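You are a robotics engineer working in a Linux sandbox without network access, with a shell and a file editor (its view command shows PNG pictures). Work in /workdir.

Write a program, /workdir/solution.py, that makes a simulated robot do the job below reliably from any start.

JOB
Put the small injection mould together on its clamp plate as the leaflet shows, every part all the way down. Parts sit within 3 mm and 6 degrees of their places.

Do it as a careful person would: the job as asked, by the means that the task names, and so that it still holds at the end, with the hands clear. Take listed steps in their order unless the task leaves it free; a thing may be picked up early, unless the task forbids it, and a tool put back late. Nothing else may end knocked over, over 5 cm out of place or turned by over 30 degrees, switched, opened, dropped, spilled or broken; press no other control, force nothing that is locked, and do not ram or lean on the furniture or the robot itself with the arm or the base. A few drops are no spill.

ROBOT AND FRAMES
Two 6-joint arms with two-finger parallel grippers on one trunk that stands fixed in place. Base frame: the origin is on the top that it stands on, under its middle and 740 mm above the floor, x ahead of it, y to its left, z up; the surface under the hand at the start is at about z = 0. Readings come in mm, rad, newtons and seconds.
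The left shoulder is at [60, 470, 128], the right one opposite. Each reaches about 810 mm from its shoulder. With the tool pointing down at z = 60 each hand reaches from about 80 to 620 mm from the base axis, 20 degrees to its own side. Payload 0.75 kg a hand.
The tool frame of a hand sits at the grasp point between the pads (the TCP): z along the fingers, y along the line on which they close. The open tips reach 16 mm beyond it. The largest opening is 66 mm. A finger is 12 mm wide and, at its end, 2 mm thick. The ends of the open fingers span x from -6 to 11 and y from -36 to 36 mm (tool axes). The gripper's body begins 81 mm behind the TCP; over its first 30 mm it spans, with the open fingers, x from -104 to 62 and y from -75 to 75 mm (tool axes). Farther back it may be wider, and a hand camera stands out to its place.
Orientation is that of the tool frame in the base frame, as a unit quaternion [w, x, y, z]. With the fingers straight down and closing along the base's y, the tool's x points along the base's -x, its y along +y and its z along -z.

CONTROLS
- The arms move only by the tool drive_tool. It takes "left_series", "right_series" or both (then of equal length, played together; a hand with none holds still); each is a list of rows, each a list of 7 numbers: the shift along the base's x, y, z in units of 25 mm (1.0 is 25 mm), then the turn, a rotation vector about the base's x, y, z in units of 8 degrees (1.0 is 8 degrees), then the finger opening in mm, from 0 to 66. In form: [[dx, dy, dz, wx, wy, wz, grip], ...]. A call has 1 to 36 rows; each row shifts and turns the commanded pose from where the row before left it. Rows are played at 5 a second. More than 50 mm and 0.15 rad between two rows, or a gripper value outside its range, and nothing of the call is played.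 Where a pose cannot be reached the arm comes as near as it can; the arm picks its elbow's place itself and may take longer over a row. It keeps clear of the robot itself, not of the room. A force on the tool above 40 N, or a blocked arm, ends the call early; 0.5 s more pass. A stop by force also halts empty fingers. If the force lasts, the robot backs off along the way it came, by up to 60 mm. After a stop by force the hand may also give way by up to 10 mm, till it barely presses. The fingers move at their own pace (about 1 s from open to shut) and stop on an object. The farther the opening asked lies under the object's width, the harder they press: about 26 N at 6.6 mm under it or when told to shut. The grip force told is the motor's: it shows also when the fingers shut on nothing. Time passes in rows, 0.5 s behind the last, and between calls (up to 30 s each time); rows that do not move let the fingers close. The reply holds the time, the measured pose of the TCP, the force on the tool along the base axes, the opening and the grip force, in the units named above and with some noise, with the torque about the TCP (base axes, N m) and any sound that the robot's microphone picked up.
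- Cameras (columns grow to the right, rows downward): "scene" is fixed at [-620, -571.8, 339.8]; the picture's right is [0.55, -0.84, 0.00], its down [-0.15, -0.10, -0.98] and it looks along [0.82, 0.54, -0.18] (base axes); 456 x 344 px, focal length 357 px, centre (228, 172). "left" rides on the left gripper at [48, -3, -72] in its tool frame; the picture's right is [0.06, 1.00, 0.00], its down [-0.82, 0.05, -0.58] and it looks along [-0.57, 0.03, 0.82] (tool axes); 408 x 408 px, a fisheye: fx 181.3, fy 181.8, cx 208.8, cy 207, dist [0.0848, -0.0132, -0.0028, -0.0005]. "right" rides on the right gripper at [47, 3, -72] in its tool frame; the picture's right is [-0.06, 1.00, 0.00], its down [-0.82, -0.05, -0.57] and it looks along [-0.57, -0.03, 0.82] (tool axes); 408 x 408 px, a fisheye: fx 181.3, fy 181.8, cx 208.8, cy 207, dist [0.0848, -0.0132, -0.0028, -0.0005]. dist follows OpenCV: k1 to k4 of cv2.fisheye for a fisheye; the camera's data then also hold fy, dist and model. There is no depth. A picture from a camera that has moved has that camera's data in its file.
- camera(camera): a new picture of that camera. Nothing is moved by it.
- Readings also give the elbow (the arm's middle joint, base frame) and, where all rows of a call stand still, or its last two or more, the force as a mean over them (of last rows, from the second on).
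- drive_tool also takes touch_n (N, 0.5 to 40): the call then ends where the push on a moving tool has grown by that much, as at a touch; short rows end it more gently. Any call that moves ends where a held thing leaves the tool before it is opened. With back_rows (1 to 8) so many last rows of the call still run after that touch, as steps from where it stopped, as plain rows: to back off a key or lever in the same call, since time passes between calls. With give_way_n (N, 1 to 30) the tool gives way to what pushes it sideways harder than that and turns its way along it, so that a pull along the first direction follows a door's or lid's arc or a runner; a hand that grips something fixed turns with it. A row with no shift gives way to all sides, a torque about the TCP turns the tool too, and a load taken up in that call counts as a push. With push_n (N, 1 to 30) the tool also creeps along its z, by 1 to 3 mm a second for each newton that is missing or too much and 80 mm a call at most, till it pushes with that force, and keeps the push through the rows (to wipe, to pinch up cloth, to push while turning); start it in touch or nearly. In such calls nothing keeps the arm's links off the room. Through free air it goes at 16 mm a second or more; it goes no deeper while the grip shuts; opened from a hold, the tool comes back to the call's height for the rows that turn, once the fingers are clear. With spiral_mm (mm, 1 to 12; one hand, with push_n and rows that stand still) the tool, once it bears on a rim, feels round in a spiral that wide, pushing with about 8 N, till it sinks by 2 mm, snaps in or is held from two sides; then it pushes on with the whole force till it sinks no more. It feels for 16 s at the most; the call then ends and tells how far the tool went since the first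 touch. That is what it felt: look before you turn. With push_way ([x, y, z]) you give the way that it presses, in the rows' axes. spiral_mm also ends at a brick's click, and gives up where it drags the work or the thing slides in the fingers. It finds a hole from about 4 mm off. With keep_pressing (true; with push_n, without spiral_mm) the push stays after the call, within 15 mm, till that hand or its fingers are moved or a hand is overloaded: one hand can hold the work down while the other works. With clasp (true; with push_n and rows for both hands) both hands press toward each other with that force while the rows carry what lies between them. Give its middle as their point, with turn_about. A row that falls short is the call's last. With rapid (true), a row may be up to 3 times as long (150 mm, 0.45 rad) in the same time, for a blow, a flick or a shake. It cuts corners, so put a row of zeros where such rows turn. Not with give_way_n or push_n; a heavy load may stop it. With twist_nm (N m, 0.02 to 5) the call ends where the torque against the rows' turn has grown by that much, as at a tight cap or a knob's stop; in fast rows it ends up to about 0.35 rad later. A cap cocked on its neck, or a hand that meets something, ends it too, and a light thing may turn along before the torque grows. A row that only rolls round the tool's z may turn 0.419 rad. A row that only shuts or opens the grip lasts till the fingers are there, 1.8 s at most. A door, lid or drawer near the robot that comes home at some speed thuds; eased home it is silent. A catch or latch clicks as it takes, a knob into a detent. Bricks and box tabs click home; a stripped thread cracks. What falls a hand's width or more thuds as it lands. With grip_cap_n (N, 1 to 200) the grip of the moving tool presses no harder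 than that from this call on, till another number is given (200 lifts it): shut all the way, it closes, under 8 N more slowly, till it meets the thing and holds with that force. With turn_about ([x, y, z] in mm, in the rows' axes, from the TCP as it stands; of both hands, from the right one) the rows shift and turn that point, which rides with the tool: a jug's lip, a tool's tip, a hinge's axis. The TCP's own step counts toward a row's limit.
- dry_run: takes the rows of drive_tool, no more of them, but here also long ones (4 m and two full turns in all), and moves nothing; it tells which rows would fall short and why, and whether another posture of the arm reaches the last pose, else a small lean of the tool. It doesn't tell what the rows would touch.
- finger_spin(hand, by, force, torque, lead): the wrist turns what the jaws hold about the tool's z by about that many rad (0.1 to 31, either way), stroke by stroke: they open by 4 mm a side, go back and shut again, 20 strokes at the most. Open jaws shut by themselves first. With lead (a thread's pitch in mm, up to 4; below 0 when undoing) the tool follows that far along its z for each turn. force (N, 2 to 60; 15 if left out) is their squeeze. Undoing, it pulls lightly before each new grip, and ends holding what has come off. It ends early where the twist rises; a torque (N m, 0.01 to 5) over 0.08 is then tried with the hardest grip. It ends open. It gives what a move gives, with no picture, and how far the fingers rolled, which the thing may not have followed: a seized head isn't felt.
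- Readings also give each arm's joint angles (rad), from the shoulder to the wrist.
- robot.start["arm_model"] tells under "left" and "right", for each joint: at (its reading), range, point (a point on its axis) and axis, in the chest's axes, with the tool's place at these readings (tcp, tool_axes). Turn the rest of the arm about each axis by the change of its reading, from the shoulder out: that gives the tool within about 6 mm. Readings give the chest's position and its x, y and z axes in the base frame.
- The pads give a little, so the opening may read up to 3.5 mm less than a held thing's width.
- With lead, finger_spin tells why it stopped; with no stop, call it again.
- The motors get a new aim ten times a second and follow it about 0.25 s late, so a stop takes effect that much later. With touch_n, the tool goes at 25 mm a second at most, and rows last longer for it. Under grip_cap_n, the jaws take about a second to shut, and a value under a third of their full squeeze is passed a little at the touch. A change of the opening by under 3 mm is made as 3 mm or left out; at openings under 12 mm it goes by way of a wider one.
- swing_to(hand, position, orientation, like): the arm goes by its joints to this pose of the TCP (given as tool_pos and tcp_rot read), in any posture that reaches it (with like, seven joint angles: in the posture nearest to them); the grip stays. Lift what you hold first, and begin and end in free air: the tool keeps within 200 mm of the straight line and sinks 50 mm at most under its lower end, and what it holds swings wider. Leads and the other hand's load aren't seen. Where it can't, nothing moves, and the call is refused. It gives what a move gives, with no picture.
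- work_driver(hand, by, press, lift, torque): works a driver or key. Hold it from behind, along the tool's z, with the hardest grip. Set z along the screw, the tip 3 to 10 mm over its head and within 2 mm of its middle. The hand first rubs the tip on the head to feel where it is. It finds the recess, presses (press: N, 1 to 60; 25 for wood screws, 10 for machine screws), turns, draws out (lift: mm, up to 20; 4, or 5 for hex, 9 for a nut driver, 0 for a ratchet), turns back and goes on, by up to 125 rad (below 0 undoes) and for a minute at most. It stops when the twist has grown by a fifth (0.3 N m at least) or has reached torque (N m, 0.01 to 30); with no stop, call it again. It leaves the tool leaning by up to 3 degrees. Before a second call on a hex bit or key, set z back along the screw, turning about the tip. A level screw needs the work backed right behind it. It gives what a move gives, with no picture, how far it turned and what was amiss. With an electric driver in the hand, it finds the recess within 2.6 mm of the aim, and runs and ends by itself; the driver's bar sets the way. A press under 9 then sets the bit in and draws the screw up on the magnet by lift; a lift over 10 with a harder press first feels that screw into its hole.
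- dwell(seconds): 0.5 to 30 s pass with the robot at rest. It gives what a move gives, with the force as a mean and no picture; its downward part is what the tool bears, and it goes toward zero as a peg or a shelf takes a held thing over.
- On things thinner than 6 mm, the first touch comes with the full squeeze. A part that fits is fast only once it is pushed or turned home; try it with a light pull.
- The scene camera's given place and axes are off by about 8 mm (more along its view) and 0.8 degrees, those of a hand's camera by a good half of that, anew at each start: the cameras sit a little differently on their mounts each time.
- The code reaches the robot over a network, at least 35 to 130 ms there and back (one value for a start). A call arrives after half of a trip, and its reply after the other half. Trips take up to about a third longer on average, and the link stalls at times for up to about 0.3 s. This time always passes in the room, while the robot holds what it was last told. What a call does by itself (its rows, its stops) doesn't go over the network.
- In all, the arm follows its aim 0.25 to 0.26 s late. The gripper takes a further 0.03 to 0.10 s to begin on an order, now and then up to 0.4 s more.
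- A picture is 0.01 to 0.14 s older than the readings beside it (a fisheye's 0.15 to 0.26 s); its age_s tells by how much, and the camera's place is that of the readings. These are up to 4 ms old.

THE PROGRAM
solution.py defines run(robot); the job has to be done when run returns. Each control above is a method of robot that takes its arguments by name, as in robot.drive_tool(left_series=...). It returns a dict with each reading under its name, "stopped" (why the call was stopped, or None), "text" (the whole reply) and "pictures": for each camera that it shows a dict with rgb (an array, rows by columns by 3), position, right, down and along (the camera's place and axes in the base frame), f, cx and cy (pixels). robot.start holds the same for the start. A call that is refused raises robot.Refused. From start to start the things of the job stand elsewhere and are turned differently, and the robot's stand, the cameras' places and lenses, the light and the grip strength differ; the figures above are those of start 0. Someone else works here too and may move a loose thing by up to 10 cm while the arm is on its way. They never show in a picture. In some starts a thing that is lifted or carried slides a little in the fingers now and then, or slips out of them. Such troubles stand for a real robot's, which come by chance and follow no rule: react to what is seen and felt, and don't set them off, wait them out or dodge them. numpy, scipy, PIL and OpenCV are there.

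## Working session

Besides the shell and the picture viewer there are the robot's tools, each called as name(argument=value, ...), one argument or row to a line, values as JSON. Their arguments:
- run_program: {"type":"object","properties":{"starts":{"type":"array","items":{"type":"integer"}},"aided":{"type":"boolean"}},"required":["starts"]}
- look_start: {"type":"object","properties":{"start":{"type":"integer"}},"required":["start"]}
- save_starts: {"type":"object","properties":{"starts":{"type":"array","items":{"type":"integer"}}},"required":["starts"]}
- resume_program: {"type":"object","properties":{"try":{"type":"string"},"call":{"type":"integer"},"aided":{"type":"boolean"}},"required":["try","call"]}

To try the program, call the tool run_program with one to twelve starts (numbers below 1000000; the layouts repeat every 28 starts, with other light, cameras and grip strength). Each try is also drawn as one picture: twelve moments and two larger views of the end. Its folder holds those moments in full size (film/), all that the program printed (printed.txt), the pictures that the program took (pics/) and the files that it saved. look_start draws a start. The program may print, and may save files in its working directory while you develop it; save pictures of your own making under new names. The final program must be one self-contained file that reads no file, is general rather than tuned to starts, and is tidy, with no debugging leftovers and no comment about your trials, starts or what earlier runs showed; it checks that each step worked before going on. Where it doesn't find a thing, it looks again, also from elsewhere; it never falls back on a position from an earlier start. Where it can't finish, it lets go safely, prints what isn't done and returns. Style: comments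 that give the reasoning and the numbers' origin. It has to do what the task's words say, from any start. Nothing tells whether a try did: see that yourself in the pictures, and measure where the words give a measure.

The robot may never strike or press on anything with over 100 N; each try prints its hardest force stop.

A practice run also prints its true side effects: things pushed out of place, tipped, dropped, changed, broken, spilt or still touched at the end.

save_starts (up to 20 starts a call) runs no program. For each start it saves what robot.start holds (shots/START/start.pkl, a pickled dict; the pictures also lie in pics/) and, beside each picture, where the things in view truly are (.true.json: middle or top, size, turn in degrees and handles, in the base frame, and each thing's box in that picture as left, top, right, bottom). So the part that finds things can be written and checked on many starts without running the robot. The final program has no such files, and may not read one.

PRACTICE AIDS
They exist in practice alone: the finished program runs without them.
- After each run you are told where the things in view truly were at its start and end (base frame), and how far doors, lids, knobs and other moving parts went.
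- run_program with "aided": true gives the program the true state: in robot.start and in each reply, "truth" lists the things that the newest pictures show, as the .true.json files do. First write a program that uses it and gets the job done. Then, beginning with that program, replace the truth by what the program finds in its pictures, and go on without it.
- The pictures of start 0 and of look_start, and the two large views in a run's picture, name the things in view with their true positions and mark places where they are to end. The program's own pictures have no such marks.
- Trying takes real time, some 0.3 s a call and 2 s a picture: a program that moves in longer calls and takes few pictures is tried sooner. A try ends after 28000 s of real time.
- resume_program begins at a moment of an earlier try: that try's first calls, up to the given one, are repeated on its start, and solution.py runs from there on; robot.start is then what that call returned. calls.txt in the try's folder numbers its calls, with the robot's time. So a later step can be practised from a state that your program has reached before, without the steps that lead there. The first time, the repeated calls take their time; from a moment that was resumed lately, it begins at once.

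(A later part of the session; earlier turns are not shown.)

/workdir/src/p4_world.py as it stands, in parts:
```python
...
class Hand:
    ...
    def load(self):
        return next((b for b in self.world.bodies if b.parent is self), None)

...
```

```bash
cd /workdir && cat src/p7*.py; cat devtail.py; cat dropx.py
```

```text
# ---------------------------------------------------------------------------------------------
# The job
# ---------------------------------------------------------------------------------------------

# Where a hand's camera goes to look for things: x, y toward the arm's own side, z.
VIEWS = [(150, 80, 330), (130, 280, 330), (170, 170, 260), (90, 220, 260), (230, 280, 280)]
# Light pushes (N) with a sway (mm), under which a part that binds works its way down.
WRIGGLE = [(6, 6), (12, 6)]


def lever_of(shape):
    """How far from a part's middle a wrong turn of it begins to matter."""
    return {EJECTOR: 17, SPACER: 12}.get(shape, 8 if shape.round else 62)


class Job:
    def __init__(self, robot):
        self.world = World()
        self.arms = [Arm(robot, self.world, name) for name in SIDE]
        self.busy = list(self.arms)  # the arms that are not parked
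        for arm in self.arms:
            self.world.see_fingers(arm, Picture(robot.start["pictures"][arm.name]), arm.gap)

    # Getting about

    def go(self, arm, tool):
        """Bring the tool to a pose above the work."""
        if not arm.synced:
            arm.sync()
        goal = arm.reaches(tool, -0.04)
        if goal is None:
            raise Failed("a pose is out of reach")
        if not arm.move(route(arm, goal), 25 if arm.load() else 40):
            raise Failed("the arm was stopped on its way")

    def rise(self, arm):
        """Straight up until the fingertips, or what they hold, are over all that stands about."""
        lowest = arm.load().pose()[2, 3] if arm.load() else apply(arm.pose(), 16 * Z)[2]
        if lowest < OVER - 5 and not arm.move(arm.line(shift(z=TRAVEL - lowest) @ arm.pose()), 14):
            raise Failed("the arm was stopped on its way up")

    def park(self, arm):
        side = SIDE[arm.name]
        self.rise(arm)
        self.go(arm, pose(hand_down(-side * 30 * DEG), (250, side * 480, 290)))
        self.busy.remove(arm)

    def take_turn(self, arm):
        """Only one arm is out at a time. It begins with its fingers open."""
        for other in list(self.busy):
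            if other is not arm:
                self.park(other)
        self.busy = [arm]
        self.rise(arm)
        if arm.grip < OPEN:
            arm.set_grip(OPEN)

    # Finding things

    def view(self, arm, x, y, z):
        """Look from a place of the camera, with the fingers toward the other arm."""
        self.take_turn(arm)
        self.go(arm, pose(hand_down(-SIDE[arm.name] * 90 * DEG), (x, y, z)) @ shift(*-arm.nominal_mount[:3, 3]))
        return arm.look()

    def survey(self):
        for arm in self.arms[::-1]:
            self.park(arm)
        for arm in self.arms:
            for x, y, z in VIEWS[:2]:
                self.view(arm, x, SIDE[arm.name] * y, z)

    def inspect(self, body):
        """Tell which way up a fallen part lies, by a look from near by and from its side."""
        near, options = body.pose(), []
        for arm, yaw, back in itertools.product(self.arms, (90, -90, 0, 180), (45, 75, 105, 135)):
            # The part stays on the camera's axis, between the fingers. Plates show only from aside.
            grip = pose(hand_down(yaw * DEG), Z * body.shape.height) @ shift(*-back * arm.nominal_mount[:3, 2])
            if body.shape.radius < 40 or abs(yaw) == 90 and back > 100:
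                cost = stand_cost(arm, near, body.shape, grip, OPEN, max(0, TRAVEL - near[2, 3] - back), [])
                options.append((cost + back / 20 + (arm not in self.busy), arm, near @ grip))
        cost, arm, tool = min(options, key=lambda option: option[0])
        if cost < 30:
            self.take_turn(arm)
            self.go(arm, shift(z=max(0, TRAVEL + 16 - tool[2, 3])) @ tool)
            arm.move(arm.line(tool), 20)
            body.lost = True
            arm.look()

    def find(self, part):
        """The bodies of a kind that are yet to be fitted, after looking from place to place until
        there is one. One that has fallen comes first: it may lie in the others' way."""
        bodies = [b for b in self.world.bodies if b.shape.part is part]
        bodies = [b for b in bodies if b.fallen] or bodies
        views = [(arm, x, SIDE[arm.name] * y, z) for arm in self.arms for x, y, z in VIEWS]
        last = next((b.pose() for b in bodies if b.known()), np.eye(4))
        views.sort(key=lambda view: norm(last[:2, 3] - view[1:3]))
        if bodies[0].fallen:
            views.insert(0, (self.busy[0], *last[:2, 3], 240))
        for k, view in enumerate([None] + views + views):
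            if k == len(views) + 1 and part is not self.world.mould.shape:
                bodies[0].drop(last)  # something may have knocked it over
            try:
                if view:
                    self.view(*view)
                for body in bodies:
                    if body.fallen and not body.lost:
                        self.inspect(body)
            except Failed:
                continue
            found = [b for b in bodies if b.known() and not b.lost and not (b.parent and b.parent.lost)]
            if found:
                return found
        raise Failed(f"no {part.name} is to be seen")

    def plan(self, part, seat):
        """Choose the arm, the part, the grips for taking and for putting, and a spot on the table
        if it can't go straight to its seat: it has to be righted, or no arm gets it there in one go."""
        self.find(self.world.mould.shape)
        bodies, seat = self.find(part), self.world.mould.pose() @ seat
        first = bodies[0]
        spots = free_spots(self.world, first, (seat[:2, 3] + first.pose()[:2, 3]) / 2)[:12:3]

        def goals(body, spots):
            if body.shape is part:
                return [seat]
            return [spot @ flat(0, 0, k * 30 * DEG) @ body.shape.righted for spot in spots for k in range(12)]

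        options = []
        for body, arm in itertools.product(bodies, self.arms):
            cost, goal, take, put = best_plan(arm, body, body.pose(), goals(body, spots))
            options.append((cost, arm, body, take, put, None if goal is seat else goal))
        if min(option[0] for option in options) > 30:
            for spot in [spot @ flat(0, 0, k * 60 * DEG) for spot in spots for k in range(1 if first.shape.round else 3)]:
                onward = min(best_plan(arm, first, spot, goals(first, [spot]))[0] for arm in self.arms)
                for arm in self.arms:
                    cost, _, take, put = best_plan(arm, first, first.pose(), [spot])
                    options.append((cost + onward + 15, arm, first, take, put, spot))
        cost, *plan = min(options, key=lambda option: option[0] + (option[1] not in self.busy))
        note("cost", cost, [round(o[0], 1) for o in options[:4]])
        if cost > 300:
            raise Failed(f"there is no way to carry the {part.name}")
        return plan

    # Handling a part

    def grasp(self, arm, body, grip):
        """Close the fingers on a part, after two looks at it on the way down."""
        (width, tips), carried, planned = GRIPS[body.shape], inverse(grip), body.pose()
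        self.take_turn(arm)

        def check():
            if body not in arm.look() or norm(body.pose()[:2, 3] - planned[:2, 3]) > 12:
                raise Failed(f"the {body.shape.name} is not where it was")

        self.go(arm, shift(z=max(TRAVEL - planned[2, 3], 45)) @ planned @ grip)
        check()
        arm.grip = min(OPEN, width + 16)
        arm.move(arm.line(shift(z=45) @ body.pose() @ grip), 20)
        check()
        lever = 8 if body.shape.round else 30
        if body.shape.outline[2] - tips > 6:
            arm.line_up(carried, shift(z=body.shape.outline[2] - tips) @ body.pose(), lever, 1.5)
        arm.line_up(carried, body.pose(), lever, 2.0)
        for _ in range(3):
            height = arm.correction(carried, body.pose(), lever)[1]
            if height < 1.5 or not arm.move(arm.sunk(carried, height), 4, touch=True):
                break
        note("pick off", to_twist(inverse(body.pose()) @ arm.pose() @ carried) * (1, 1, 1, 57, 57, 57))
        arm.set_grip(0)
        if abs(arm.gap + 1.5 - width) > 3.5:
            arm.set_grip(width + 16)
            raise Failed(f"the fingers missed the {body.shape.name}")
        # Closing has centred the part between the pads.
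        local = inverse(arm.pose()) @ body.pose()
        local[1, 3] = 0
        body.put(local, arm, np.zeros((6, 6)))
        self.let_slide(body, (1.5, 0.6, 1.5, 0.02, 0.025, 0.02))
        arm.forget(0.3)

    @staticmethod
    def let_slide(body, by):
        """Allow for a held part's having moved between the pads by this much, in tool axes."""
        a = adjoint(inverse(body.local) @ shift(*PAD))
        body.loosen(a @ np.diag(np.square(by)) @ a.T)

    def measure(self, arm):
        """Look, and make sure of how the held part sits. Returns all that is seen."""
        body = arm.load()
        for slide in (0.3, 0.2, 0.3, 0.004, 0.008, 0.004), (3, 0.3, 3, 0.01, 0.08, 0.01), (7, 0.3, 6, 0.02, 0.2, 0.02):
            self.let_slide(body, slide)
            seen = arm.look()
            if body in seen:
                return seen
            arm.set_grip(0)  # the opening tells whether it is there at all
        raise Failed(f"the {body.shape.name} doesn't show in the hand")

    def release(self, arm, parent, local, doubt):
        body = arm.load()
        arm.set_grip(GRIPS[body.shape][0] + 12)
        body.put(local, parent, doubt)
        arm.forget(0.3)
        if abs(arm.pose()[2, 1]) > 0.5:
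            # The part leans on the lower finger, which would lift it again.
            arm.move(arm.line(arm.pose() @ shift(z=-30)), 5)
        self.rise(arm)
        arm.set_grip(OPEN)

    def set_down(self, arm, spot):
        """Put the held part on the table. Returns False if something is in the way."""
        body = arm.load()
        self.rise(arm)
        self.go(arm, shift(z=TRAVEL) @ spot @ inverse(body.local))
        for _ in range(2):
            arm.move(arm.line(shift(z=-6) @ spot @ inverse(body.local)), 5, touch=True)
            here = body.pose()
            if here[2, 3] < spot[2, 3] + 5:
                break
        else:
            return False
        self.release(arm, None, flat(*here[:2, 3], yaw_of(here)), ON_TABLE + spread(2, 0, 0, 0.03))
        if body.shape is not body.shape.part or body.shape is BUSH:
            body.drop(here)  # it may have come to lie otherwise than meant
        return True

    def empty_hands(self):
        """After a failed step: put down what is held."""
        for arm in self.arms:
            body = arm.load()
            if body:
                side, grip = SIDE[arm.name], inverse(body.local)
                spots = [spot @ flat(0, 0, turned) for spot in free_spots(self.world, body, (170, side * 200))[:40:4]
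                         for turned in (0, np.pi / 2, -np.pi / 2)]
                spots.sort(key=lambda spot: stand_cost(arm, spot, body.shape, grip, OPEN, TRAVEL, [body]))
                if not any(self.set_down(arm, spot) for spot in spots[:12:4]):
                    raise Failed(f"there is no room to put the {body.shape.name} down")

    def thread(self, arm, seat, meets):
        """Bring the held part over its seat and onto its pins or into its hole. Returns whether
        it went on."""
        body, mould = arm.load(), self.world.mould
        lever = lever_of(body.shape)

        def over():
            q = arm.reaches(self.above(seat, OVER) @ inverse(body.local), -0.04)
            if q is None:
                raise Failed("the seat is out of reach")
            return q

        # A held plate hides the mould, so that is measured from beside it. From there only the
        # waist and the last joint turn, which leaves the other joints' errors as they are.
        planned = mould.pose()
        self.rise(arm)
        self.go(arm, arm.pose(vantage(arm, over(), mould)))
        note("vantage", self.world.share_from(arm, arm.q, mould), (arm.q - over())[[0, 5]] / DEG)
        if mould not in self.measure(arm) or norm(mould.pose()[:2, 3] - planned[:2, 3]) > 20:
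            raise Failed("the clamp plate is not where it was")
        arm.move([np.r_[over()[0], arm.q[1:5], over()[5]]], 20)
        if meets < 100:
            arm.line_up(body.local, self.above(seat, OVER - 8), lever, 3.0)
            self.measure(arm)
        arm.line_up(body.local, self.above(seat, meets), lever, 1.5)
        self.measure(arm)
        miss = arm.line_up(body.local, self.above(seat, meets), lever, 0.5)
        note("miss", miss, "height", self.height(body) - meets)
        # The shoulder alone runs truest, and the first millimetres are the ones that count.
        # The arm gives about 1 mm for each N, so a part that misses bears on the pin with 10 N.
        free = arm.move(arm.sunk(body.local, self.height(body) - meets + 8), 4, touch=True)
        note("engaged", free, self.height(body) - meets)
        if self.height(body) > meets - 4.5:
            # A small part's distance from the camera can be 4 mm off: feel round for the way in.
            arm.press([(5, 3), (5, 5), (5, 7)], self.height(body) - meets + 5.5)
            note("engaged", False, self.height(body) - meets)
        return self.height(body) < meets - 4.5

    def above(self, seat, height):
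        """The pose of a part at this height straight over its seat."""
        return self.world.mould.pose() @ shift(z=height - seat[2, 3]) @ seat

    def height(self, body):
        return (inverse(self.world.mould.pose()) @ body.pose())[2, 3]

    def lower(self, arm, seat):
        """Slide the held part down till it touches. Returns how high over its seat it is felt."""
        body = arm.load()
        # An insert is only set into the mouth of its pocket: pushed hard there, it cocks and jams.
        stop = 7 if body.shape is INSERT else -8
        arm.move(arm.line(self.above(seat, seat[2, 3] + stop) @ inverse(body.local)), 5, touch=True)
        note("lowered", False, self.height(body) - seat[2, 3])
        if body.shape is INSERT:
            # The grip keeps it upright. It slides till the fingertips come down on its flange.
            arm.press(WRIGGLE + [(19, 4), (27, 0)])
            return self.height(body) - seat[2, 3] + GRIPS[INSERT][1] - TOPS[INSERT][1]
        if self.height(body) - seat[2, 3] > 3:
            arm.press(WRIGGLE)
        felt = self.height(body) - seat[2, 3]
        return max(felt, 0) + 5 if body.shape is BUSH else felt  # the bush slides in the fingers

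    def tamp(self, arm, body, grip, force):
        """Press a part down from above: in the fingers it would slide at about 20 N. Returns the
        height at which it is felt afterwards."""
        opening, top = TOPS[body.shape]
        carried = inverse(shift(z=top - GRIPS[body.shape][1]) @ grip)
        arm.grip = opening
        self.go(arm, shift(z=max(20, TRAVEL - self.height(body) - top)) @ body.pose() @ inverse(carried))
        if body.shape.height > top:
            arm.line_up(carried, shift(z=body.shape.height - top) @ body.pose(), 8, 0.6)
        arm.line_up(carried, body.pose(), 8, 1.0)
        arm.move(arm.sunk(carried, arm.correction(carried, body.pose(), 8)[1] + 3), 4, touch=True)
        note("pressed", (inverse(self.world.mould.pose()) @ arm.pose() @ carried)[2, 3])
        arm.press([(force, 0)])
        felt = (inverse(self.world.mould.pose()) @ arm.pose() @ carried)[2, 3]
        note("pressed", felt)
        arm.forget(0.5)
        self.take_turn(arm)
        return felt

    def sits(self, arm, body, seat, felt):
        """Whether a part that was let go is down on its seat. Both the height at which it was
        felt and the one that is seen may be 2 mm off, and 3 mm and 6 degrees are allowed."""
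        mould, shown = self.world.mould, False
        if felt > 4.5:
            return False
        for slant in 0.7, 0.45:
            body.put(shift(z=np.clip(felt, 3, 20)) @ seat, mould, spread(0.9 if body.shape is SPRING else 0.4, 5, 0.3 / body.shape.radius, 0.01))
            arm.move([vantage(arm, arm.q, body, slant)])
            if body in arm.look() and body.support > 0.6:
                shown, off = True, to_twist(inverse(seat) @ body.local)
                note("verify", off * (1, 1, 1, 57, 57, 57), body.support)
                if norm(off[:2]) < 2.5 and abs(off[2]) < (4 if felt < 2.5 else 2) and norm(off[3:5]) < 4 * DEG:
                    return True
        if not shown:
            body.put(shift(z=felt) @ seat, mould, spread(0.5, 2, 0.02, 0.01))
        return not shown and abs(felt) < 2.5

    def place(self, arm, grip, seat, meets):
        """Take the held part to its seat, let go, and make sure that it is all the way down."""
        body, mould = arm.load(), self.world.mould
        # The part keeps its turn in the hand; a round one is taken to have the planned turn.
        facing = yaw_of(grip @ body.local)
        seat = seat @ flat(0, 0, facing if body.shape.round else np.pi * round(facing / np.pi))
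        grip = flat(0, 0, -yaw_of(seat)) @ grip
        if not any(self.thread(arm, seat, meets) for _ in range(3)):
            raise Failed(f"the {body.shape.name} doesn't go on")
        felt = self.lower(arm, seat)
        note("pressed", felt)
        self.release(arm, mould, shift(z=felt) @ seat, spread(0.4, 2, 0.01, 0.01))
        mould.loosen(spread(1.0, 0, 0, 0.01))  # it is light enough to be pushed along
        # A push fit takes up to 25 N, and at 40 N the robot stops by itself.
        forces = [31, 31, 27]
        while not self.sits(arm, body, seat, felt):
            # An insert that has jammed in the mouth of its pocket only comes free upward.
            if not forces or body.shape is INSERT and felt > 6:
                raise Failed(f"the {body.shape.name} is not all the way down")
            felt = self.tamp(arm, body, grip, forces.pop()) - seat[2, 3]
        self.world.bodies.remove(body)
        mould.shape.parts.append((body.shape, seat[:3, 3]))

    def fit_part(self, part, x, z, meets):
        seat, reason = shift(x, 0, z), "it was only moved about"
        for _ in range(12):
            arm, body, take, put, spot = self.plan(part, seat)
            try:
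                self.grasp(arm, body, take)
                self.rise(arm)
                self.measure(arm)
                if spot is None:
                    return self.place(arm, put, seat, meets)
                self.set_down(arm, spot @ flat(0, 0, yaw_of(put @ body.local)))
            except Failed as failure:
                reason = failure
                note("FAILED", failure)
            self.empty_hands()
        raise Failed(reason)


def run(robot):
    job = Job(robot)
    try:
        job.survey()
        for step in STEPS:
            job.fit_part(*step)
    except Failed as failure:
        left = ", ".join(step[0].name for step in STEPS[len(job.world.mould.shape.parts) - 1:])
        print(f"Not done: {left} ({failure}).")
    for arm in list(job.busy):
        job.park(arm)


# ---- development harness ----
import pickle, traceback, time
np.set_printoptions(precision=2, suppress=True, linewidth=200)
LOG = []
def note(*a):
    t = ' '.join(f'{x:.2f}' if isinstance(x, float) else str(x) for x in a)
    LOG.append(('note', t))
class Spy:
    def __init__(s, r): s.r = r; s.start = r.start; s.Refused = r.Refused; s.n = 0; LOG.append(('start', dict(r.start)))
    def __getattr__(s, k):
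        def f(**kw):
            try: r = getattr(s.r, k)(**kw); s.n += 1
            except s.r.Refused as e: note('REFUSED', s.n, k, e); raise
            LOG.append(('call', k, kw, dict(r), s.n))
            odd = [x for x in r['text'].split('\n') if not x.startswith(('time_s', 'left_', 'right_', 'chest', 'left joints allow', 'right joints allow', 'stops so far'))]
            if k != 'camera' and (odd or r['stopped']) and 'changed by as much as was asked' not in str(r['stopped']): note('ODD', s.n, r['stopped'], odd)
            return r
        return f
def _wrap(cls, name, fn):
    old = getattr(cls, name)
    def new(self, *a, **k):
        out = old(self, *a, **k); fn(self, out, *a, **k); return out
    setattr(cls, name, new)
FITS = {}
_wrap(World, 'fit_widely', lambda w, f, hand, pic, body, *a, **k: FITS.__setitem__(body, f))
def _look(arm, seen):
    w = arm.world; cam = arm.camera.pose()
    n = [e for e in LOG if e[0] == 'call'][-1][4]
    LOG.append(('state', n, arm.name, cam, arm.camera.local.copy(), arm.gap, [(b.shape.name, b.pose() @ getattr(b.shape, 'rest', np.eye(4)) if b.known() else None, b.lost, b in seen) for b in w.bodies], arm.errors.copy(), len(w.mould.shape.parts)))
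    note('  look', n, arm.name[0], ' '.join(f"{b.shape.name[:2]+b.shape.name.split()[-1][:2]}{'' if b in seen else '?'}:{f.support:.2f}/{f.surprise:.1f}" for b, f in FITS.items() if f.seen >= (16 if f.share > .25 else 70) and b.shape is not None and b.shape.name != 'fingers'))
    FITS.clear()
    for b in w.bodies:
        if b.parent is arm: note('    held', b.local[:3, 3], rotvec(b.local[:3, :3] @ b.held0[:3, :3].T) / DEG, 'gap', arm.gap)
_wrap(Arm, 'look', _look)
_wrap(Body, 'put', lambda b, o, local, *a: setattr(b, 'held0', local))
_wrap(Arm, 'move', lambda arm, o, path, *a, **k: LOG.append(('move', arm.name, np.array(path)[-1], arm.q.copy(), arm.aim.copy(), arm.lag.copy(), a)))
_wrap(Job, 'plan', lambda j, p, shape, seat: note('PLAN', shape.name, seat[0, 3], p[0].name, 'RELAY' if p[4] is not None else '', 'pitch', float(np.arccos(-p[2][2, 2]) / DEG), 'at', p[1].pose()[:3, 3], 'posture', TIPPED.index(p[1].shape) if p[1].shape in TIPPED else -1, 'to', p[4] if p[4] is None else (p[4][:3, 3], round(float(tilt_of(p[4]) / DEG))), 'clamp', j.world.mould.pose()[:2, 3]))
import io
globals().update({f'_T{i}': t for i, t in enumerate(TIPPED)})
def _names(): return {id(v): k for k, v in globals().items() if isinstance(v, (Shape, Tipped, type)) and getattr(v, '__module__', __name__) == Shape.__module__}
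def snap(job, why):
    names = _names()
    class P(pickle.Pickler):
        def persistent_id(s, o):
            if id(o) in names: return names[id(o)]
            if isinstance(o, Spy): return '_robot'
            if isinstance(o, Picture): return '_picture'
    f = io.BytesIO(); P(f, 4).dump(job)
    LOG.append(('snap', job.arms[0].robot.n, why, f.getvalue()))
def unsnap(data, robot, picture):
    class U(pickle.Unpickler):
        def persistent_load(s, k): return robot if k == '_robot' else picture if k == '_picture' else globals()[k]
    return U(io.BytesIO(data)).load()
def _before(cls, name):
    old = getattr(cls, name)
    def new(self, *a, **k): snap(self, name); return old(self, *a, **k)
    setattr(cls, name, new)
_before(Job, 'plan'); _before(Job, 'empty_hands')
def resumed(robot, runname, call):
    L = pickle.load(open(f'/workdir/runs/{runname}/log.pkl', 'rb'))
    e = [e for e in L if e[0] == 'snap' and e[1] == call][0]
    pic = [e[3]['pictures'] for e in L if e[0] == 'call' and e[1] == 'camera'][-1]
    job = unsnap(e[3], robot, Picture(list(pic.values())[0])); robot.n = call
    return job
_run = run
def run(robot):
    try: _run(Spy(robot))
    except Exception: note(traceback.format_exc()); print(traceback.format_exc()[-600:])
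    finally:
        pickle.dump(LOG, open('log.pkl', 'wb'))
        open('notes.txt', 'w').write('\n'.join(e[1] for e in LOG if e[0] == 'note') + '\n')

# forced drops: DROPS maps a start's signature to {step: share of the way}
def let_fall(arm, path, part):
    n = max(2, int(len(path) * part)); old = arm.robot; body = arm.load()
    class R:
        Refused = old.Refused
        def __getattr__(s, k): return getattr(old, k)
        def drive_tool(s, **kw):
            rows = kw[arm.name + '_series']
            for r in rows[max(0, len(rows) - 4):]: r[6] = min(66, arm.gap + 12)
            return old.drive_tool(**kw)
    arm.robot = R(); arm.move(path[:n], 25); arm.robot = old
    note('DROP', body.shape.name, part, body.pose()[:3, 3])
    arm.set_grip(0)
_thread = Job.thread; DONE = set()
def thread(self, arm, seat, meets):
    k = len(self.world.mould.shape.parts) - 1
    if k not in DONE and k in WHICH:
        DONE.add(k); rng = np.random.default_rng(k + int(arm.robot.start['left_tool_pos'][0] * 10))
        let_fall(arm, route(arm, arm.reaches(self.above(seat, OVER) @ inverse(arm.load().local), -0.04)), rng.uniform(*SHARE))
    return _thread(self, arm, seat, meets)
Job.thread = thread
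```

```bash
cd /workdir && ls runs | tail -20; cat dr.py; python3 dr.py 025 | tail -60 | cut -c1-330
```

```text
021_start57
022_start100
022_start101
022_start102
022_start103
022_start104
022_start105
022_start106
022_start107
022_start108
022_start109
022_start110
022_start111
023_start103
024_start100
024_start102
024_start107
024_start110
025_start100
025_start102
"""story of the recoveries"""
import sys,re,glob,pickle,numpy as np
for run in sorted(sum([glob.glob(f'runs/{p}*') for p in sys.argv[1:]],[])):
    print('==',run);L=pickle.load(open(run+'/log.pkl','rb'));word='';n=0;last=None;pend=False;looks=0
    for e in L:
        if e[0]=='call':
            n=e[4]
            if e[1]=='camera':
                looks+=1
                if pend:
                    ts=[(list(map(int,t['centre'])),t['tilt']) for t in e[3].get('truth',[]) if word in t['name'] and 'brass' not in t['name']]
                    if ts: print('      truth',*ts);pend=False
        if e[0]!='note': continue
        t=e[1];w=t.split()
        if t.startswith('PLAN'):
            word=' '.join(w[1:3]);t=re.sub(r'\.\d+','',t.split('clamp [')[0]).replace('array','').replace('to None','').replace('RELAY ','');t=re.sub(' +',' ',t)
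            if 'posture -1' not in t or 'to (' in t or looks>1: print(n,f'[{looks} looks]',t[5:],cost)
            pend=pend or 'to (' in t and False;looks=0
        elif t.startswith('cost'): cost='c%.0f'%float(w[1])
        elif t.startswith('DROP'): print(n,re.sub(r'\.\d+','',t));pend=True;looks=0
        elif t.startswith(('FAILED','ODD','REFUSED')) and 'slipped' not in t: print(n,'  ',t[:150]);looks=0
        elif t.startswith(('pick','verify')): looks=-1 if t[0]=='p' else 0
794    ODD 794 None ["right hand out of reach, approached as far as the arm can: row 1 (row 1: the arm would meet the robot's body; short by 12.0 mm and 0.10
794    REFUSED 794 swing_to it found no way there; nothing moved
795    ODD 795 None ["right hand out of reach, approached as far as the arm can: row 1 (row 1: the arm would meet the robot's body; short by 12.0 mm and 0.10
795    REFUSED 795 swing_to it found no way there; nothing moved
796    ODD 796 None ["right hand out of reach, approached as far as the arm can: row 1 (row 1: the arm would meet the robot's body; short by 21.0 mm and 0.10
796    REFUSED 796 swing_to it found no way there; nothing moved
798    FAILED the fingers missed the sprue bush
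799    ODD 799 None ["right hand out of reach, approached as far as the arm can: row 1 (row 1: the arm would meet the robot's body; short by 45.0 mm and 0.12
799    REFUSED 799 swing_to it found no way there; nothing moved
800    ODD 800 None ["right hand out of reach, approached as far as the arm can: row 1 (row 1: the arm would meet the robot's body; short by 44.0 mm and 0.12
800    REFUSED 800 swing_to it found no way there; nothing moved
801    ODD 801 None ["right hand out of reach, approached as far as the arm can: row 1 (row 1: the arm would meet the robot's body; short by 45.0 mm and 0.12
801    REFUSED 801 swing_to it found no way there; nothing moved
802    ODD 802 None ["right hand out of reach, approached as far as the arm can: row 1 (row 1: the arm would meet the robot's body; short by 45.0 mm and 0.12
802    REFUSED 802 swing_to it found no way there; nothing moved
803    ODD 803 None ["right hand out of reach, approached as far as the arm can: row 1 (row 1: the arm would meet the robot's body; short by 44.0 mm and 0.12
803    REFUSED 803 swing_to it found no way there; nothing moved
804    ODD 804 None ["right hand out of reach, approached as far as the arm can: row 1 (row 1: the arm would meet the robot's body; short by 46.0 mm and 0.12
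804    REFUSED 804 swing_to it found no way there; nothing moved
805    ODD 805 None ["right hand out of reach, approached as far as the arm can: row 1 (row 1: the arm would meet the robot's body; short by 43.0 mm and 0.12
805    REFUSED 805 swing_to it found no way there; nothing moved
806    ODD 806 None ["right hand out of reach, approached as far as the arm can: row 1 (row 1: the arm would meet the robot's body; short by 44.0 mm and 0.12
806    REFUSED 806 swing_to it found no way there; nothing moved
807    ODD 807 None ["right hand out of reach, approached as far as the arm can: row 1 (row 1: the arm would meet the robot's body; short by 44.0 mm and 0.12
807    REFUSED 807 swing_to it found no way there; nothing moved
808    ODD 808 None ["right hand out of reach, approached as far as the arm can: row 1 (row 1: the arm would meet the robot's body; short by 44.0 mm and 0.12
808    REFUSED 808 swing_to it found no way there; nothing moved
809    ODD 809 None ["right hand out of reach, approached as far as the arm can: row 1 (row 1: the arm would meet the robot's body; short by 44.0 mm and 0.12
809    REFUSED 809 swing_to it found no way there; nothing moved
810    ODD 810 None ["right hand out of reach, approached as far as the arm can: row 1 (row 1: the arm would meet the robot's body; short by 44.0 mm and 0.12
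810    REFUSED 810 swing_to it found no way there; nothing moved
811    ODD 811 None ["right hand out of reach, approached as far as the arm can: row 1 (row 1: the arm would meet the robot's body; short by 43.0 mm and 0.12
811    REFUSED 811 swing_to it found no way there; nothing moved
812    ODD 812 None ["right hand out of reach, approached as far as the arm can: row 1 (row 1: the arm would meet the robot's body; short by 44.0 mm and 0.12
812    REFUSED 812 swing_to it found no way there; nothing moved
813    ODD 813 None ["right hand out of reach, approached as far as the arm can: row 1 (row 1: the arm would meet the robot's body; short by 44.0 mm and 0.12
813    REFUSED 813 swing_to it found no way there; nothing moved
814    ODD 814 None ["right hand out of reach, approached as far as the arm can: row 1 (row 1: the arm would meet the robot's body; short by 44.0 mm and 0.12
814    REFUSED 814 swing_to it found no way there; nothing moved
815    ODD 815 None ["right hand out of reach, approached as far as the arm can: row 1 (row 1: the arm would meet the robot's body; short by 44.0 mm and 0.12
815    REFUSED 815 swing_to it found no way there; nothing moved
816    ODD 816 None ["right hand out of reach, approached as far as the arm can: row 1 (row 1: the arm would meet the robot's body; short by 45.0 mm and 0.12
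816    REFUSED 816 swing_to it found no way there; nothing moved
817    ODD 817 None ["right hand out of reach, approached as far as the arm can: row 1 (row 1: the arm would meet the robot's body; short by 44.0 mm and 0.12
817    REFUSED 817 swing_to it found no way there; nothing moved
818    ODD 818 None ["right hand out of reach, approached as far as the arm can: row 1 (row 1: the arm would meet the robot's body; short by 43.0 mm and 0.12
818    REFUSED 818 swing_to it found no way there; nothing moved
819    ODD 819 None ["right hand out of reach, approached as far as the arm can: row 1 (row 1: the arm would meet the robot's body; short by 44.0 mm and 0.12
819    REFUSED 819 swing_to it found no way there; nothing moved
820    ODD 820 None ["right hand out of reach, approached as far as the arm can: row 1 (row 1: the arm would meet the robot's body; short by 43.0 mm and 0.12
820    REFUSED 820 swing_to it found no way there; nothing moved
821    ODD 821 None ["right hand out of reach, approached as far as the arm can: row 1 (row 1: the arm would meet the robot's body; short by 44.0 mm and 0.12
821    REFUSED 821 swing_to it found no way there; nothing moved
822    ODD 822 None ["right hand out of reach, approached as far as the arm can: row 1 (row 1: the arm would meet the robot's body; short by 44.0 mm and 0.12
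822    REFUSED 822 swing_to it found no way there; nothing moved
== runs/025_start102
13 [4 looks] ejector pin plate 0 left pitch 0 at [126 226 0] posture -1  c0
25    ODD 25 None ['heard: thud']
25 DROP ejector pin plate 0 [138 166 146.  ]
      truth ([133, 266, 47], 90)
```

```bash
cd /workdir && python3 dr.py 025_start100 | grep -v "ODD 8\|REFUSED 8" | cut -c1-200 | tail -32; cat calls.py; python3 calls.py 025_start100 784 800 | cut -c1-260
```

```text
782    REFUSED 782 swing_to it found no way there; nothing moved
783    ODD 783 None ["right hand out of reach, approached as far as the arm can: row 1 (row 1: the arm would meet the robot's body; short by 12.0 mm and 0.10
783    REFUSED 783 swing_to it found no way there; nothing moved
784    ODD 784 None ["right hand out of reach, approached as far as the arm can: row 1 (row 1: the arm would meet the robot's body; short by 12.0 mm and 0.10
784    REFUSED 784 swing_to it found no way there; nothing moved
785    ODD 785 None ["right hand out of reach, approached as far as the arm can: row 1 (row 1: the arm would meet the robot's body; short by 22.0 mm and 0.12
785    REFUSED 785 swing_to it found no way there; nothing moved
786    ODD 786 None ["right hand out of reach, approached as far as the arm can: row 1 (row 1: the arm would meet the robot's body; short by 22.0 mm and 0.12
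786    REFUSED 786 swing_to it found no way there; nothing moved
787    ODD 787 None ["right hand out of reach, approached as far as the arm can: row 1 (row 1: the arm would meet the robot's body; short by 22.0 mm and 0.12
787    REFUSED 787 swing_to it found no way there; nothing moved
788    ODD 788 None ["right hand out of reach, approached as far as the arm can: row 1 (row 1: the arm would meet the robot's body; short by 23.0 mm and 0.12
788    REFUSED 788 swing_to it found no way there; nothing moved
789    ODD 789 None ["right hand out of reach, approached as far as the arm can: row 1 (row 1: the arm would meet the robot's body; short by 22.0 mm and 0.12
789    REFUSED 789 swing_to it found no way there; nothing moved
790    ODD 790 None ["right hand out of reach, approached as far as the arm can: row 1 (row 1: the arm would meet the robot's body; short by 12.0 mm and 0.10
790    REFUSED 790 swing_to it found no way there; nothing moved
791    ODD 791 None ["right hand out of reach, approached as far as the arm can: row 1 (row 1: the arm would meet the robot's body; short by 12.0 mm and 0.10
791    REFUSED 791 swing_to it found no way there; nothing moved
792    ODD 792 None ["right hand out of reach, approached as far as the arm can: row 1 (row 1: the arm would meet the robot's body; short by 12.0 mm and 0.10
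792    REFUSED 792 swing_to it found no way there; nothing moved
793    ODD 793 None ["right hand out of reach, approached as far as the arm can: row 1 (row 1: the arm would meet the robot's body; short by 12.0 mm and 0.10
793    REFUSED 793 swing_to it found no way there; nothing moved
794    ODD 794 None ["right hand out of reach, approached as far as the arm can: row 1 (row 1: the arm would meet the robot's body; short by 12.0 mm and 0.10
794    REFUSED 794 swing_to it found no way there; nothing moved
795    ODD 795 None ["right hand out of reach, approached as far as the arm can: row 1 (row 1: the arm would meet the robot's body; short by 12.0 mm and 0.10
795    REFUSED 795 swing_to it found no way there; nothing moved
796    ODD 796 None ["right hand out of reach, approached as far as the arm can: row 1 (row 1: the arm would meet the robot's body; short by 21.0 mm and 0.10
796    REFUSED 796 swing_to it found no way there; nothing moved
798    FAILED the fingers missed the sprue bush
799    ODD 799 None ["right hand out of reach, approached as far as the arm can: row 1 (row 1: the arm would meet the robot's body; short by 45.0 mm and 0.12
799    REFUSED 799 swing_to it found no way there; nothing moved
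from dv import *
LG=pickle.load(open(f'runs/{sys.argv[1]}/log.pkl','rb'));a,b=map(int,sys.argv[2:4]);n=0
for e in LG:
    if e[0]=='call':
        n=e[4]
        if a<=n<=b and e[1]!='camera':
            r=e[3];kw=e[2];h='left' if 'left_series' in kw or kw.get('hand')=='left' else 'right';q=unsign(h,r[h+'_joint angles'])
            print(n,e[1][:5],{k:v for k,v in kw.items() if k in('push_n','touch_n')},r[h+'_tool_pos'],'pitch %.0f'%((q[1]+q[2]+q[4]-np.pi)*1e3),r[h+'_force'],r[h+'_finger_gap'],r[h+'_grip_force'],'STOP' if r['stopped'] else '')
        if a<=n<=b and e[1]=='camera':
            print(n,'cam',[(t['name'][:9],t['centre'],t.get('tilt')) for t in e[3].get('truth',[]) if len(sys.argv)>4 and sys.argv[4] in t['name']])
    if e[0]=='note' and a<=n<=b and not e[1].startswith('  look'): print('      ',e[1][:100])
784 drive {} [136.7, -4.6, 45.0] pitch -43 [0.3, -4.3, 1.0] 41.4 0.1 
       ODD 784 None ["right hand out of reach, approached as far as the arm can: row 1 (row 1: the arm woul
       REFUSED 784 swing_to it found no way there; nothing moved
785 drive {} [136.7, -4.6, 45.0] pitch -43 [0.5, -4.0, 0.8] 41.4 0.0 
       ODD 785 None ["right hand out of reach, approached as far as the arm can: row 1 (row 1: the arm woul
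       REFUSED 785 swing_to it found no way there; nothing moved
786 drive {} [136.7, -4.6, 45.0] pitch -43 [0.5, -3.9, 0.4] 41.4 0.0 
       ODD 786 None ["right hand out of reach, approached as far as the arm can: row 1 (row 1: the arm woul
       REFUSED 786 swing_to it found no way there; nothing moved
787 drive {} [136.7, -4.6, 45.0] pitch -43 [1.1, -4.4, 0.5] 41.4 0.1 
       ODD 787 None ["right hand out of reach, approached as far as the arm can: row 1 (row 1: the arm woul
       REFUSED 787 swing_to it found no way there; nothing moved
788 drive {} [136.7, -4.6, 45.0] pitch -43 [0.9, -4.2, 1.4] 41.4 0.0 
       ODD 788 None ["right hand out of reach, approached as far as the arm can: row 1 (row 1: the arm woul
       REFUSED 788 swing_to it found no way there; nothing moved
789 drive {} [136.7, -4.6, 45.0] pitch -43 [0.5, -3.6, -0.6] 41.4 0.0 
       ODD 789 None ["right hand out of reach, approached as far as the arm can: row 1 (row 1: the arm woul
       REFUSED 789 swing_to it found no way there; nothing moved
790 drive {} [136.7, -4.6, 45.0] pitch -43 [0.7, -3.7, 0.9] 41.4 0.0 
       ODD 790 None ["right hand out of reach, approached as far as the arm can: row 1 (row 1: the arm woul
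       REFUSED 790 swing_to it found no way there; nothing moved
791 drive {} [136.7, -4.6, 45.0] pitch -43 [1.4, -3.4, 1.0] 41.4 0.0 
       ODD 791 None ["right hand out of reach, approached as far as the arm can: row 1 (row 1: the arm woul
       REFUSED 791 swing_to it found no way there; nothing moved
792 drive {} [136.7, -4.6, 45.0] pitch -43 [1.0, -3.7, 1.1] 41.4 0.1 
       ODD 792 None ["right hand out of reach, approached as far as the arm can: row 1 (row 1: the arm woul
       REFUSED 792 swing_to it found no way there; nothing moved
793 drive {} [136.7, -4.6, 45.0] pitch -43 [1.8, -4.7, 0.8] 41.4 0.1 
       ODD 793 None ["right hand out of reach, approached as far as the arm can: row 1 (row 1: the arm woul
       REFUSED 793 swing_to it found no way there; nothing moved
794 drive {} [136.7, -4.6, 45.0] pitch -43 [0.7, -3.8, 0.9] 41.4 0.1 
       ODD 794 None ["right hand out of reach, approached as far as the arm can: row 1 (row 1: the arm woul
       REFUSED 794 swing_to it found no way there; nothing moved
795 drive {} [136.7, -4.6, 45.0] pitch -43 [0.6, -3.4, 1.6] 41.4 0.0 
       ODD 795 None ["right hand out of reach, approached as far as the arm can: row 1 (row 1: the arm woul
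       REFUSED 795 swing_to it found no way there; nothing moved
796 drive {'touch_n': 20} [136.7, -4.6, 45.0] pitch -43 [1.0, -3.3, 1.1] 41.4 0.0 
       ODD 796 None ["right hand out of reach, approached as far as the arm can: row 1 (row 1: the arm woul
       REFUSED 796 swing_to it found no way there; nothing moved
       pick off [-11.75  -2.76  28.3    1.65   3.18   4.88]
797 drive {} [136.4, -5.1, 44.6] pitch -43 [0.1, -4.2, -0.3] 0.0 25.9 
798 drive {} [135.9, -4.6, 45.3] pitch -43 [0.5, -2.0, 0.7] 41.4 0.1 
       FAILED the fingers missed the sprue bush
799 drive {} [135.7, -4.7, 45.1] pitch -43 [-0.1, -2.5, 0.8] 41.4 0.0 
       ODD 799 None ["right hand out of reach, approached as far as the arm can: row 1 (row 1: the arm woul
       REFUSED 799 swing_to it found no way there; nothing moved
800 drive {} [135.7, -4.7, 45.1] pitch -43 [0.5, -3.1, 1.2] 41.4 0.1 
       ODD 800 None ["right hand out of reach, approached as far as the arm can: row 1 (row 1: the arm woul
       REFUSED 800 swing_to it found no way there; nothing moved
```

```bash
cd /workdir && python3 calls.py 025_start100 756 772 bush| cut -c1-200; python3 - <<'E'
import pickle
L=pickle.load(open('runs/025_start100/log.pkl','rb'))
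for e in L:
    if e[0]=='call' and 760<=e[4]<=768 and e[1]!='camera':
        print(e[4], e[3]['right_joint angles'], [x for x in e[3]['text'].split('\n') if 'reach' in x])
E
```

```text
756 drive {} [145.4, -31.2, 52.6] pitch 40 [0.6, 1.9, 2.9] 65.5 0.1 
757 cam [('sprue bus', [140.0, -2.0, 13.0], 90)]
           candidate 5 [141.07  -1.89   0.  ] 0.00 0.57 0.62 0.49524945 68 1.00 2.15
           candidate 5 [141.07  -1.89   0.  ] -180.00 0.62 0.64 0.5512659 64 1.00 2.81
758 drive {} [144.5, -32.4, 149.2] pitch 48 [-0.3, 0.4, -3.9] 65.5 0.0 
759 drive {} [161.3, -41.5, 254.6] pitch 45 [-1.3, -1.0, -3.9] 65.5 0.1 
760 cam [('sprue bus', [140.0, -2.0, 13.0], 90)]
           candidate -1 [142.7   -5.39   0.  ] 0.00 0.72 0.72 0.4800991 25 1.00 0.63
           candidate 4 [141.45  -0.72   0.  ] 8.14 0.61 0.75 0.32448855 52 1.00 0.33
           candidate 4 [141.45  -0.72   0.  ] -171.86 0.52 0.63 0.34982863 51 1.00 0.60
           candidate 4 [139.41  -9.81   0.  ] -96.64 0.70 0.89 0.5713623 44 1.00 1.85
           candidate 4 [386.99 -41.54   0.  ] 168.44 0.62 0.66 0.46514845 35 1.00 0.28
           candidate 4 [386.99 -41.54   0.  ] -11.56 0.59 0.71 0.3584204 41 1.00 0.29
           candidate 4 [164.03  38.25  16.  ] 7.25 0.53 0.70 0.5358531 47 0.92 1.07
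           candidate 5 [141.84  -1.54   0.  ] 0.00 0.79 0.86 0.50790703 29 1.00 0.60
           candidate 5 [141.84  -1.54   0.  ] -180.00 0.72 0.77 0.5536328 26 1.00 0.50
761 drive {} [123.4, -43.4, 151.1] pitch -72 [2.3, 7.7, 1.1] 65.5 0.0 
762 drive {} [150.2, -42.7, 55.8] pitch -82 [0.0, 1.6, 3.2] 65.5 0.1 
763 cam [('sprue bus', [140.0, -2.0, 13.0], 90)]
           candidate -1 [126.18 120.66  88.42] 93.77 0.61 0.90 0.22602072 50 1.00 2.16
           candidate -1 [126.2  120.68  96.42] 93.77 0.74 0.93 0.09851499 41 1.00 2.21
           candidate 5 [138.51  -3.59   0.  ] 0.00 0.76 0.79 0.5119465 63 1.00 1.36
           candidate 5 [138.51  -3.59   0.  ] -180.00 0.74 0.78 0.51374173 63 1.00 1.58
       cost 8.23 [np.float64(13.1), np.float64(8.2)]
       PLAN sprue bush 0.00 right RELAY pitch 32.00 at [139.66  -2.14  -1.32] posture 5 to (array([140., -4
764 drive {} [146.3, -40.3, 147.2] pitch -83 [-1.1, -0.4, -3.4] 65.5 0.0 
765 drive {} [143.3, -19.2, 143.4] pitch -251 [2.4, 6.2, 0.1] 65.5 0.1 
766 cam [('sprue bus', [140.0, -2.0, 13.0], 90)]
767 drive {} [128.1, -13.0, 61.6] pitch -194 [0.9, 0.3, 2.7] 41.4 0.1 
768 cam [('sprue bus', [140.0, -2.0, 13.0], 90)]
           candidate 4 [139.3   -9.21   0.  ] -102.53 0.66 0.77 0.7641102 65 0.95 1.78
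769 drive {} [117.4, -12.2, 48.5] pitch -461 [1.4, 6.7, -1.7] 41.4 0.0 
770 drive {} [122.0, -15.5, 49.3] pitch -442 [0.2, -2.5, -0.4] 41.4 0.0 
771 drive {} [125.5, -15.7, 50.5] pitch -440 [0.3, -1.6, -0.8] 41.4 0.0 
772 drive {} [127.1, -8.4, 53.7] pitch -481 [0.6, 2.9, -0.4] 41.4 0.0 
761 [1.433, 0.216, 0.0, 1.55, -0.023, 1.304, 0.024] []
762 [1.395, 0.33, 0.0, 1.719, -0.086, 1.011, -0.044] []
764 [1.396, 0.234, 0.0, 1.539, -0.052, 1.286, -0.072] []
765 [1.211, 0.176, 0.0, 1.717, 0.501, 0.998, 2.039] []
767 [1.243, 0.311, 0.0, 1.82, 0.604, 0.817, 1.824] []
```

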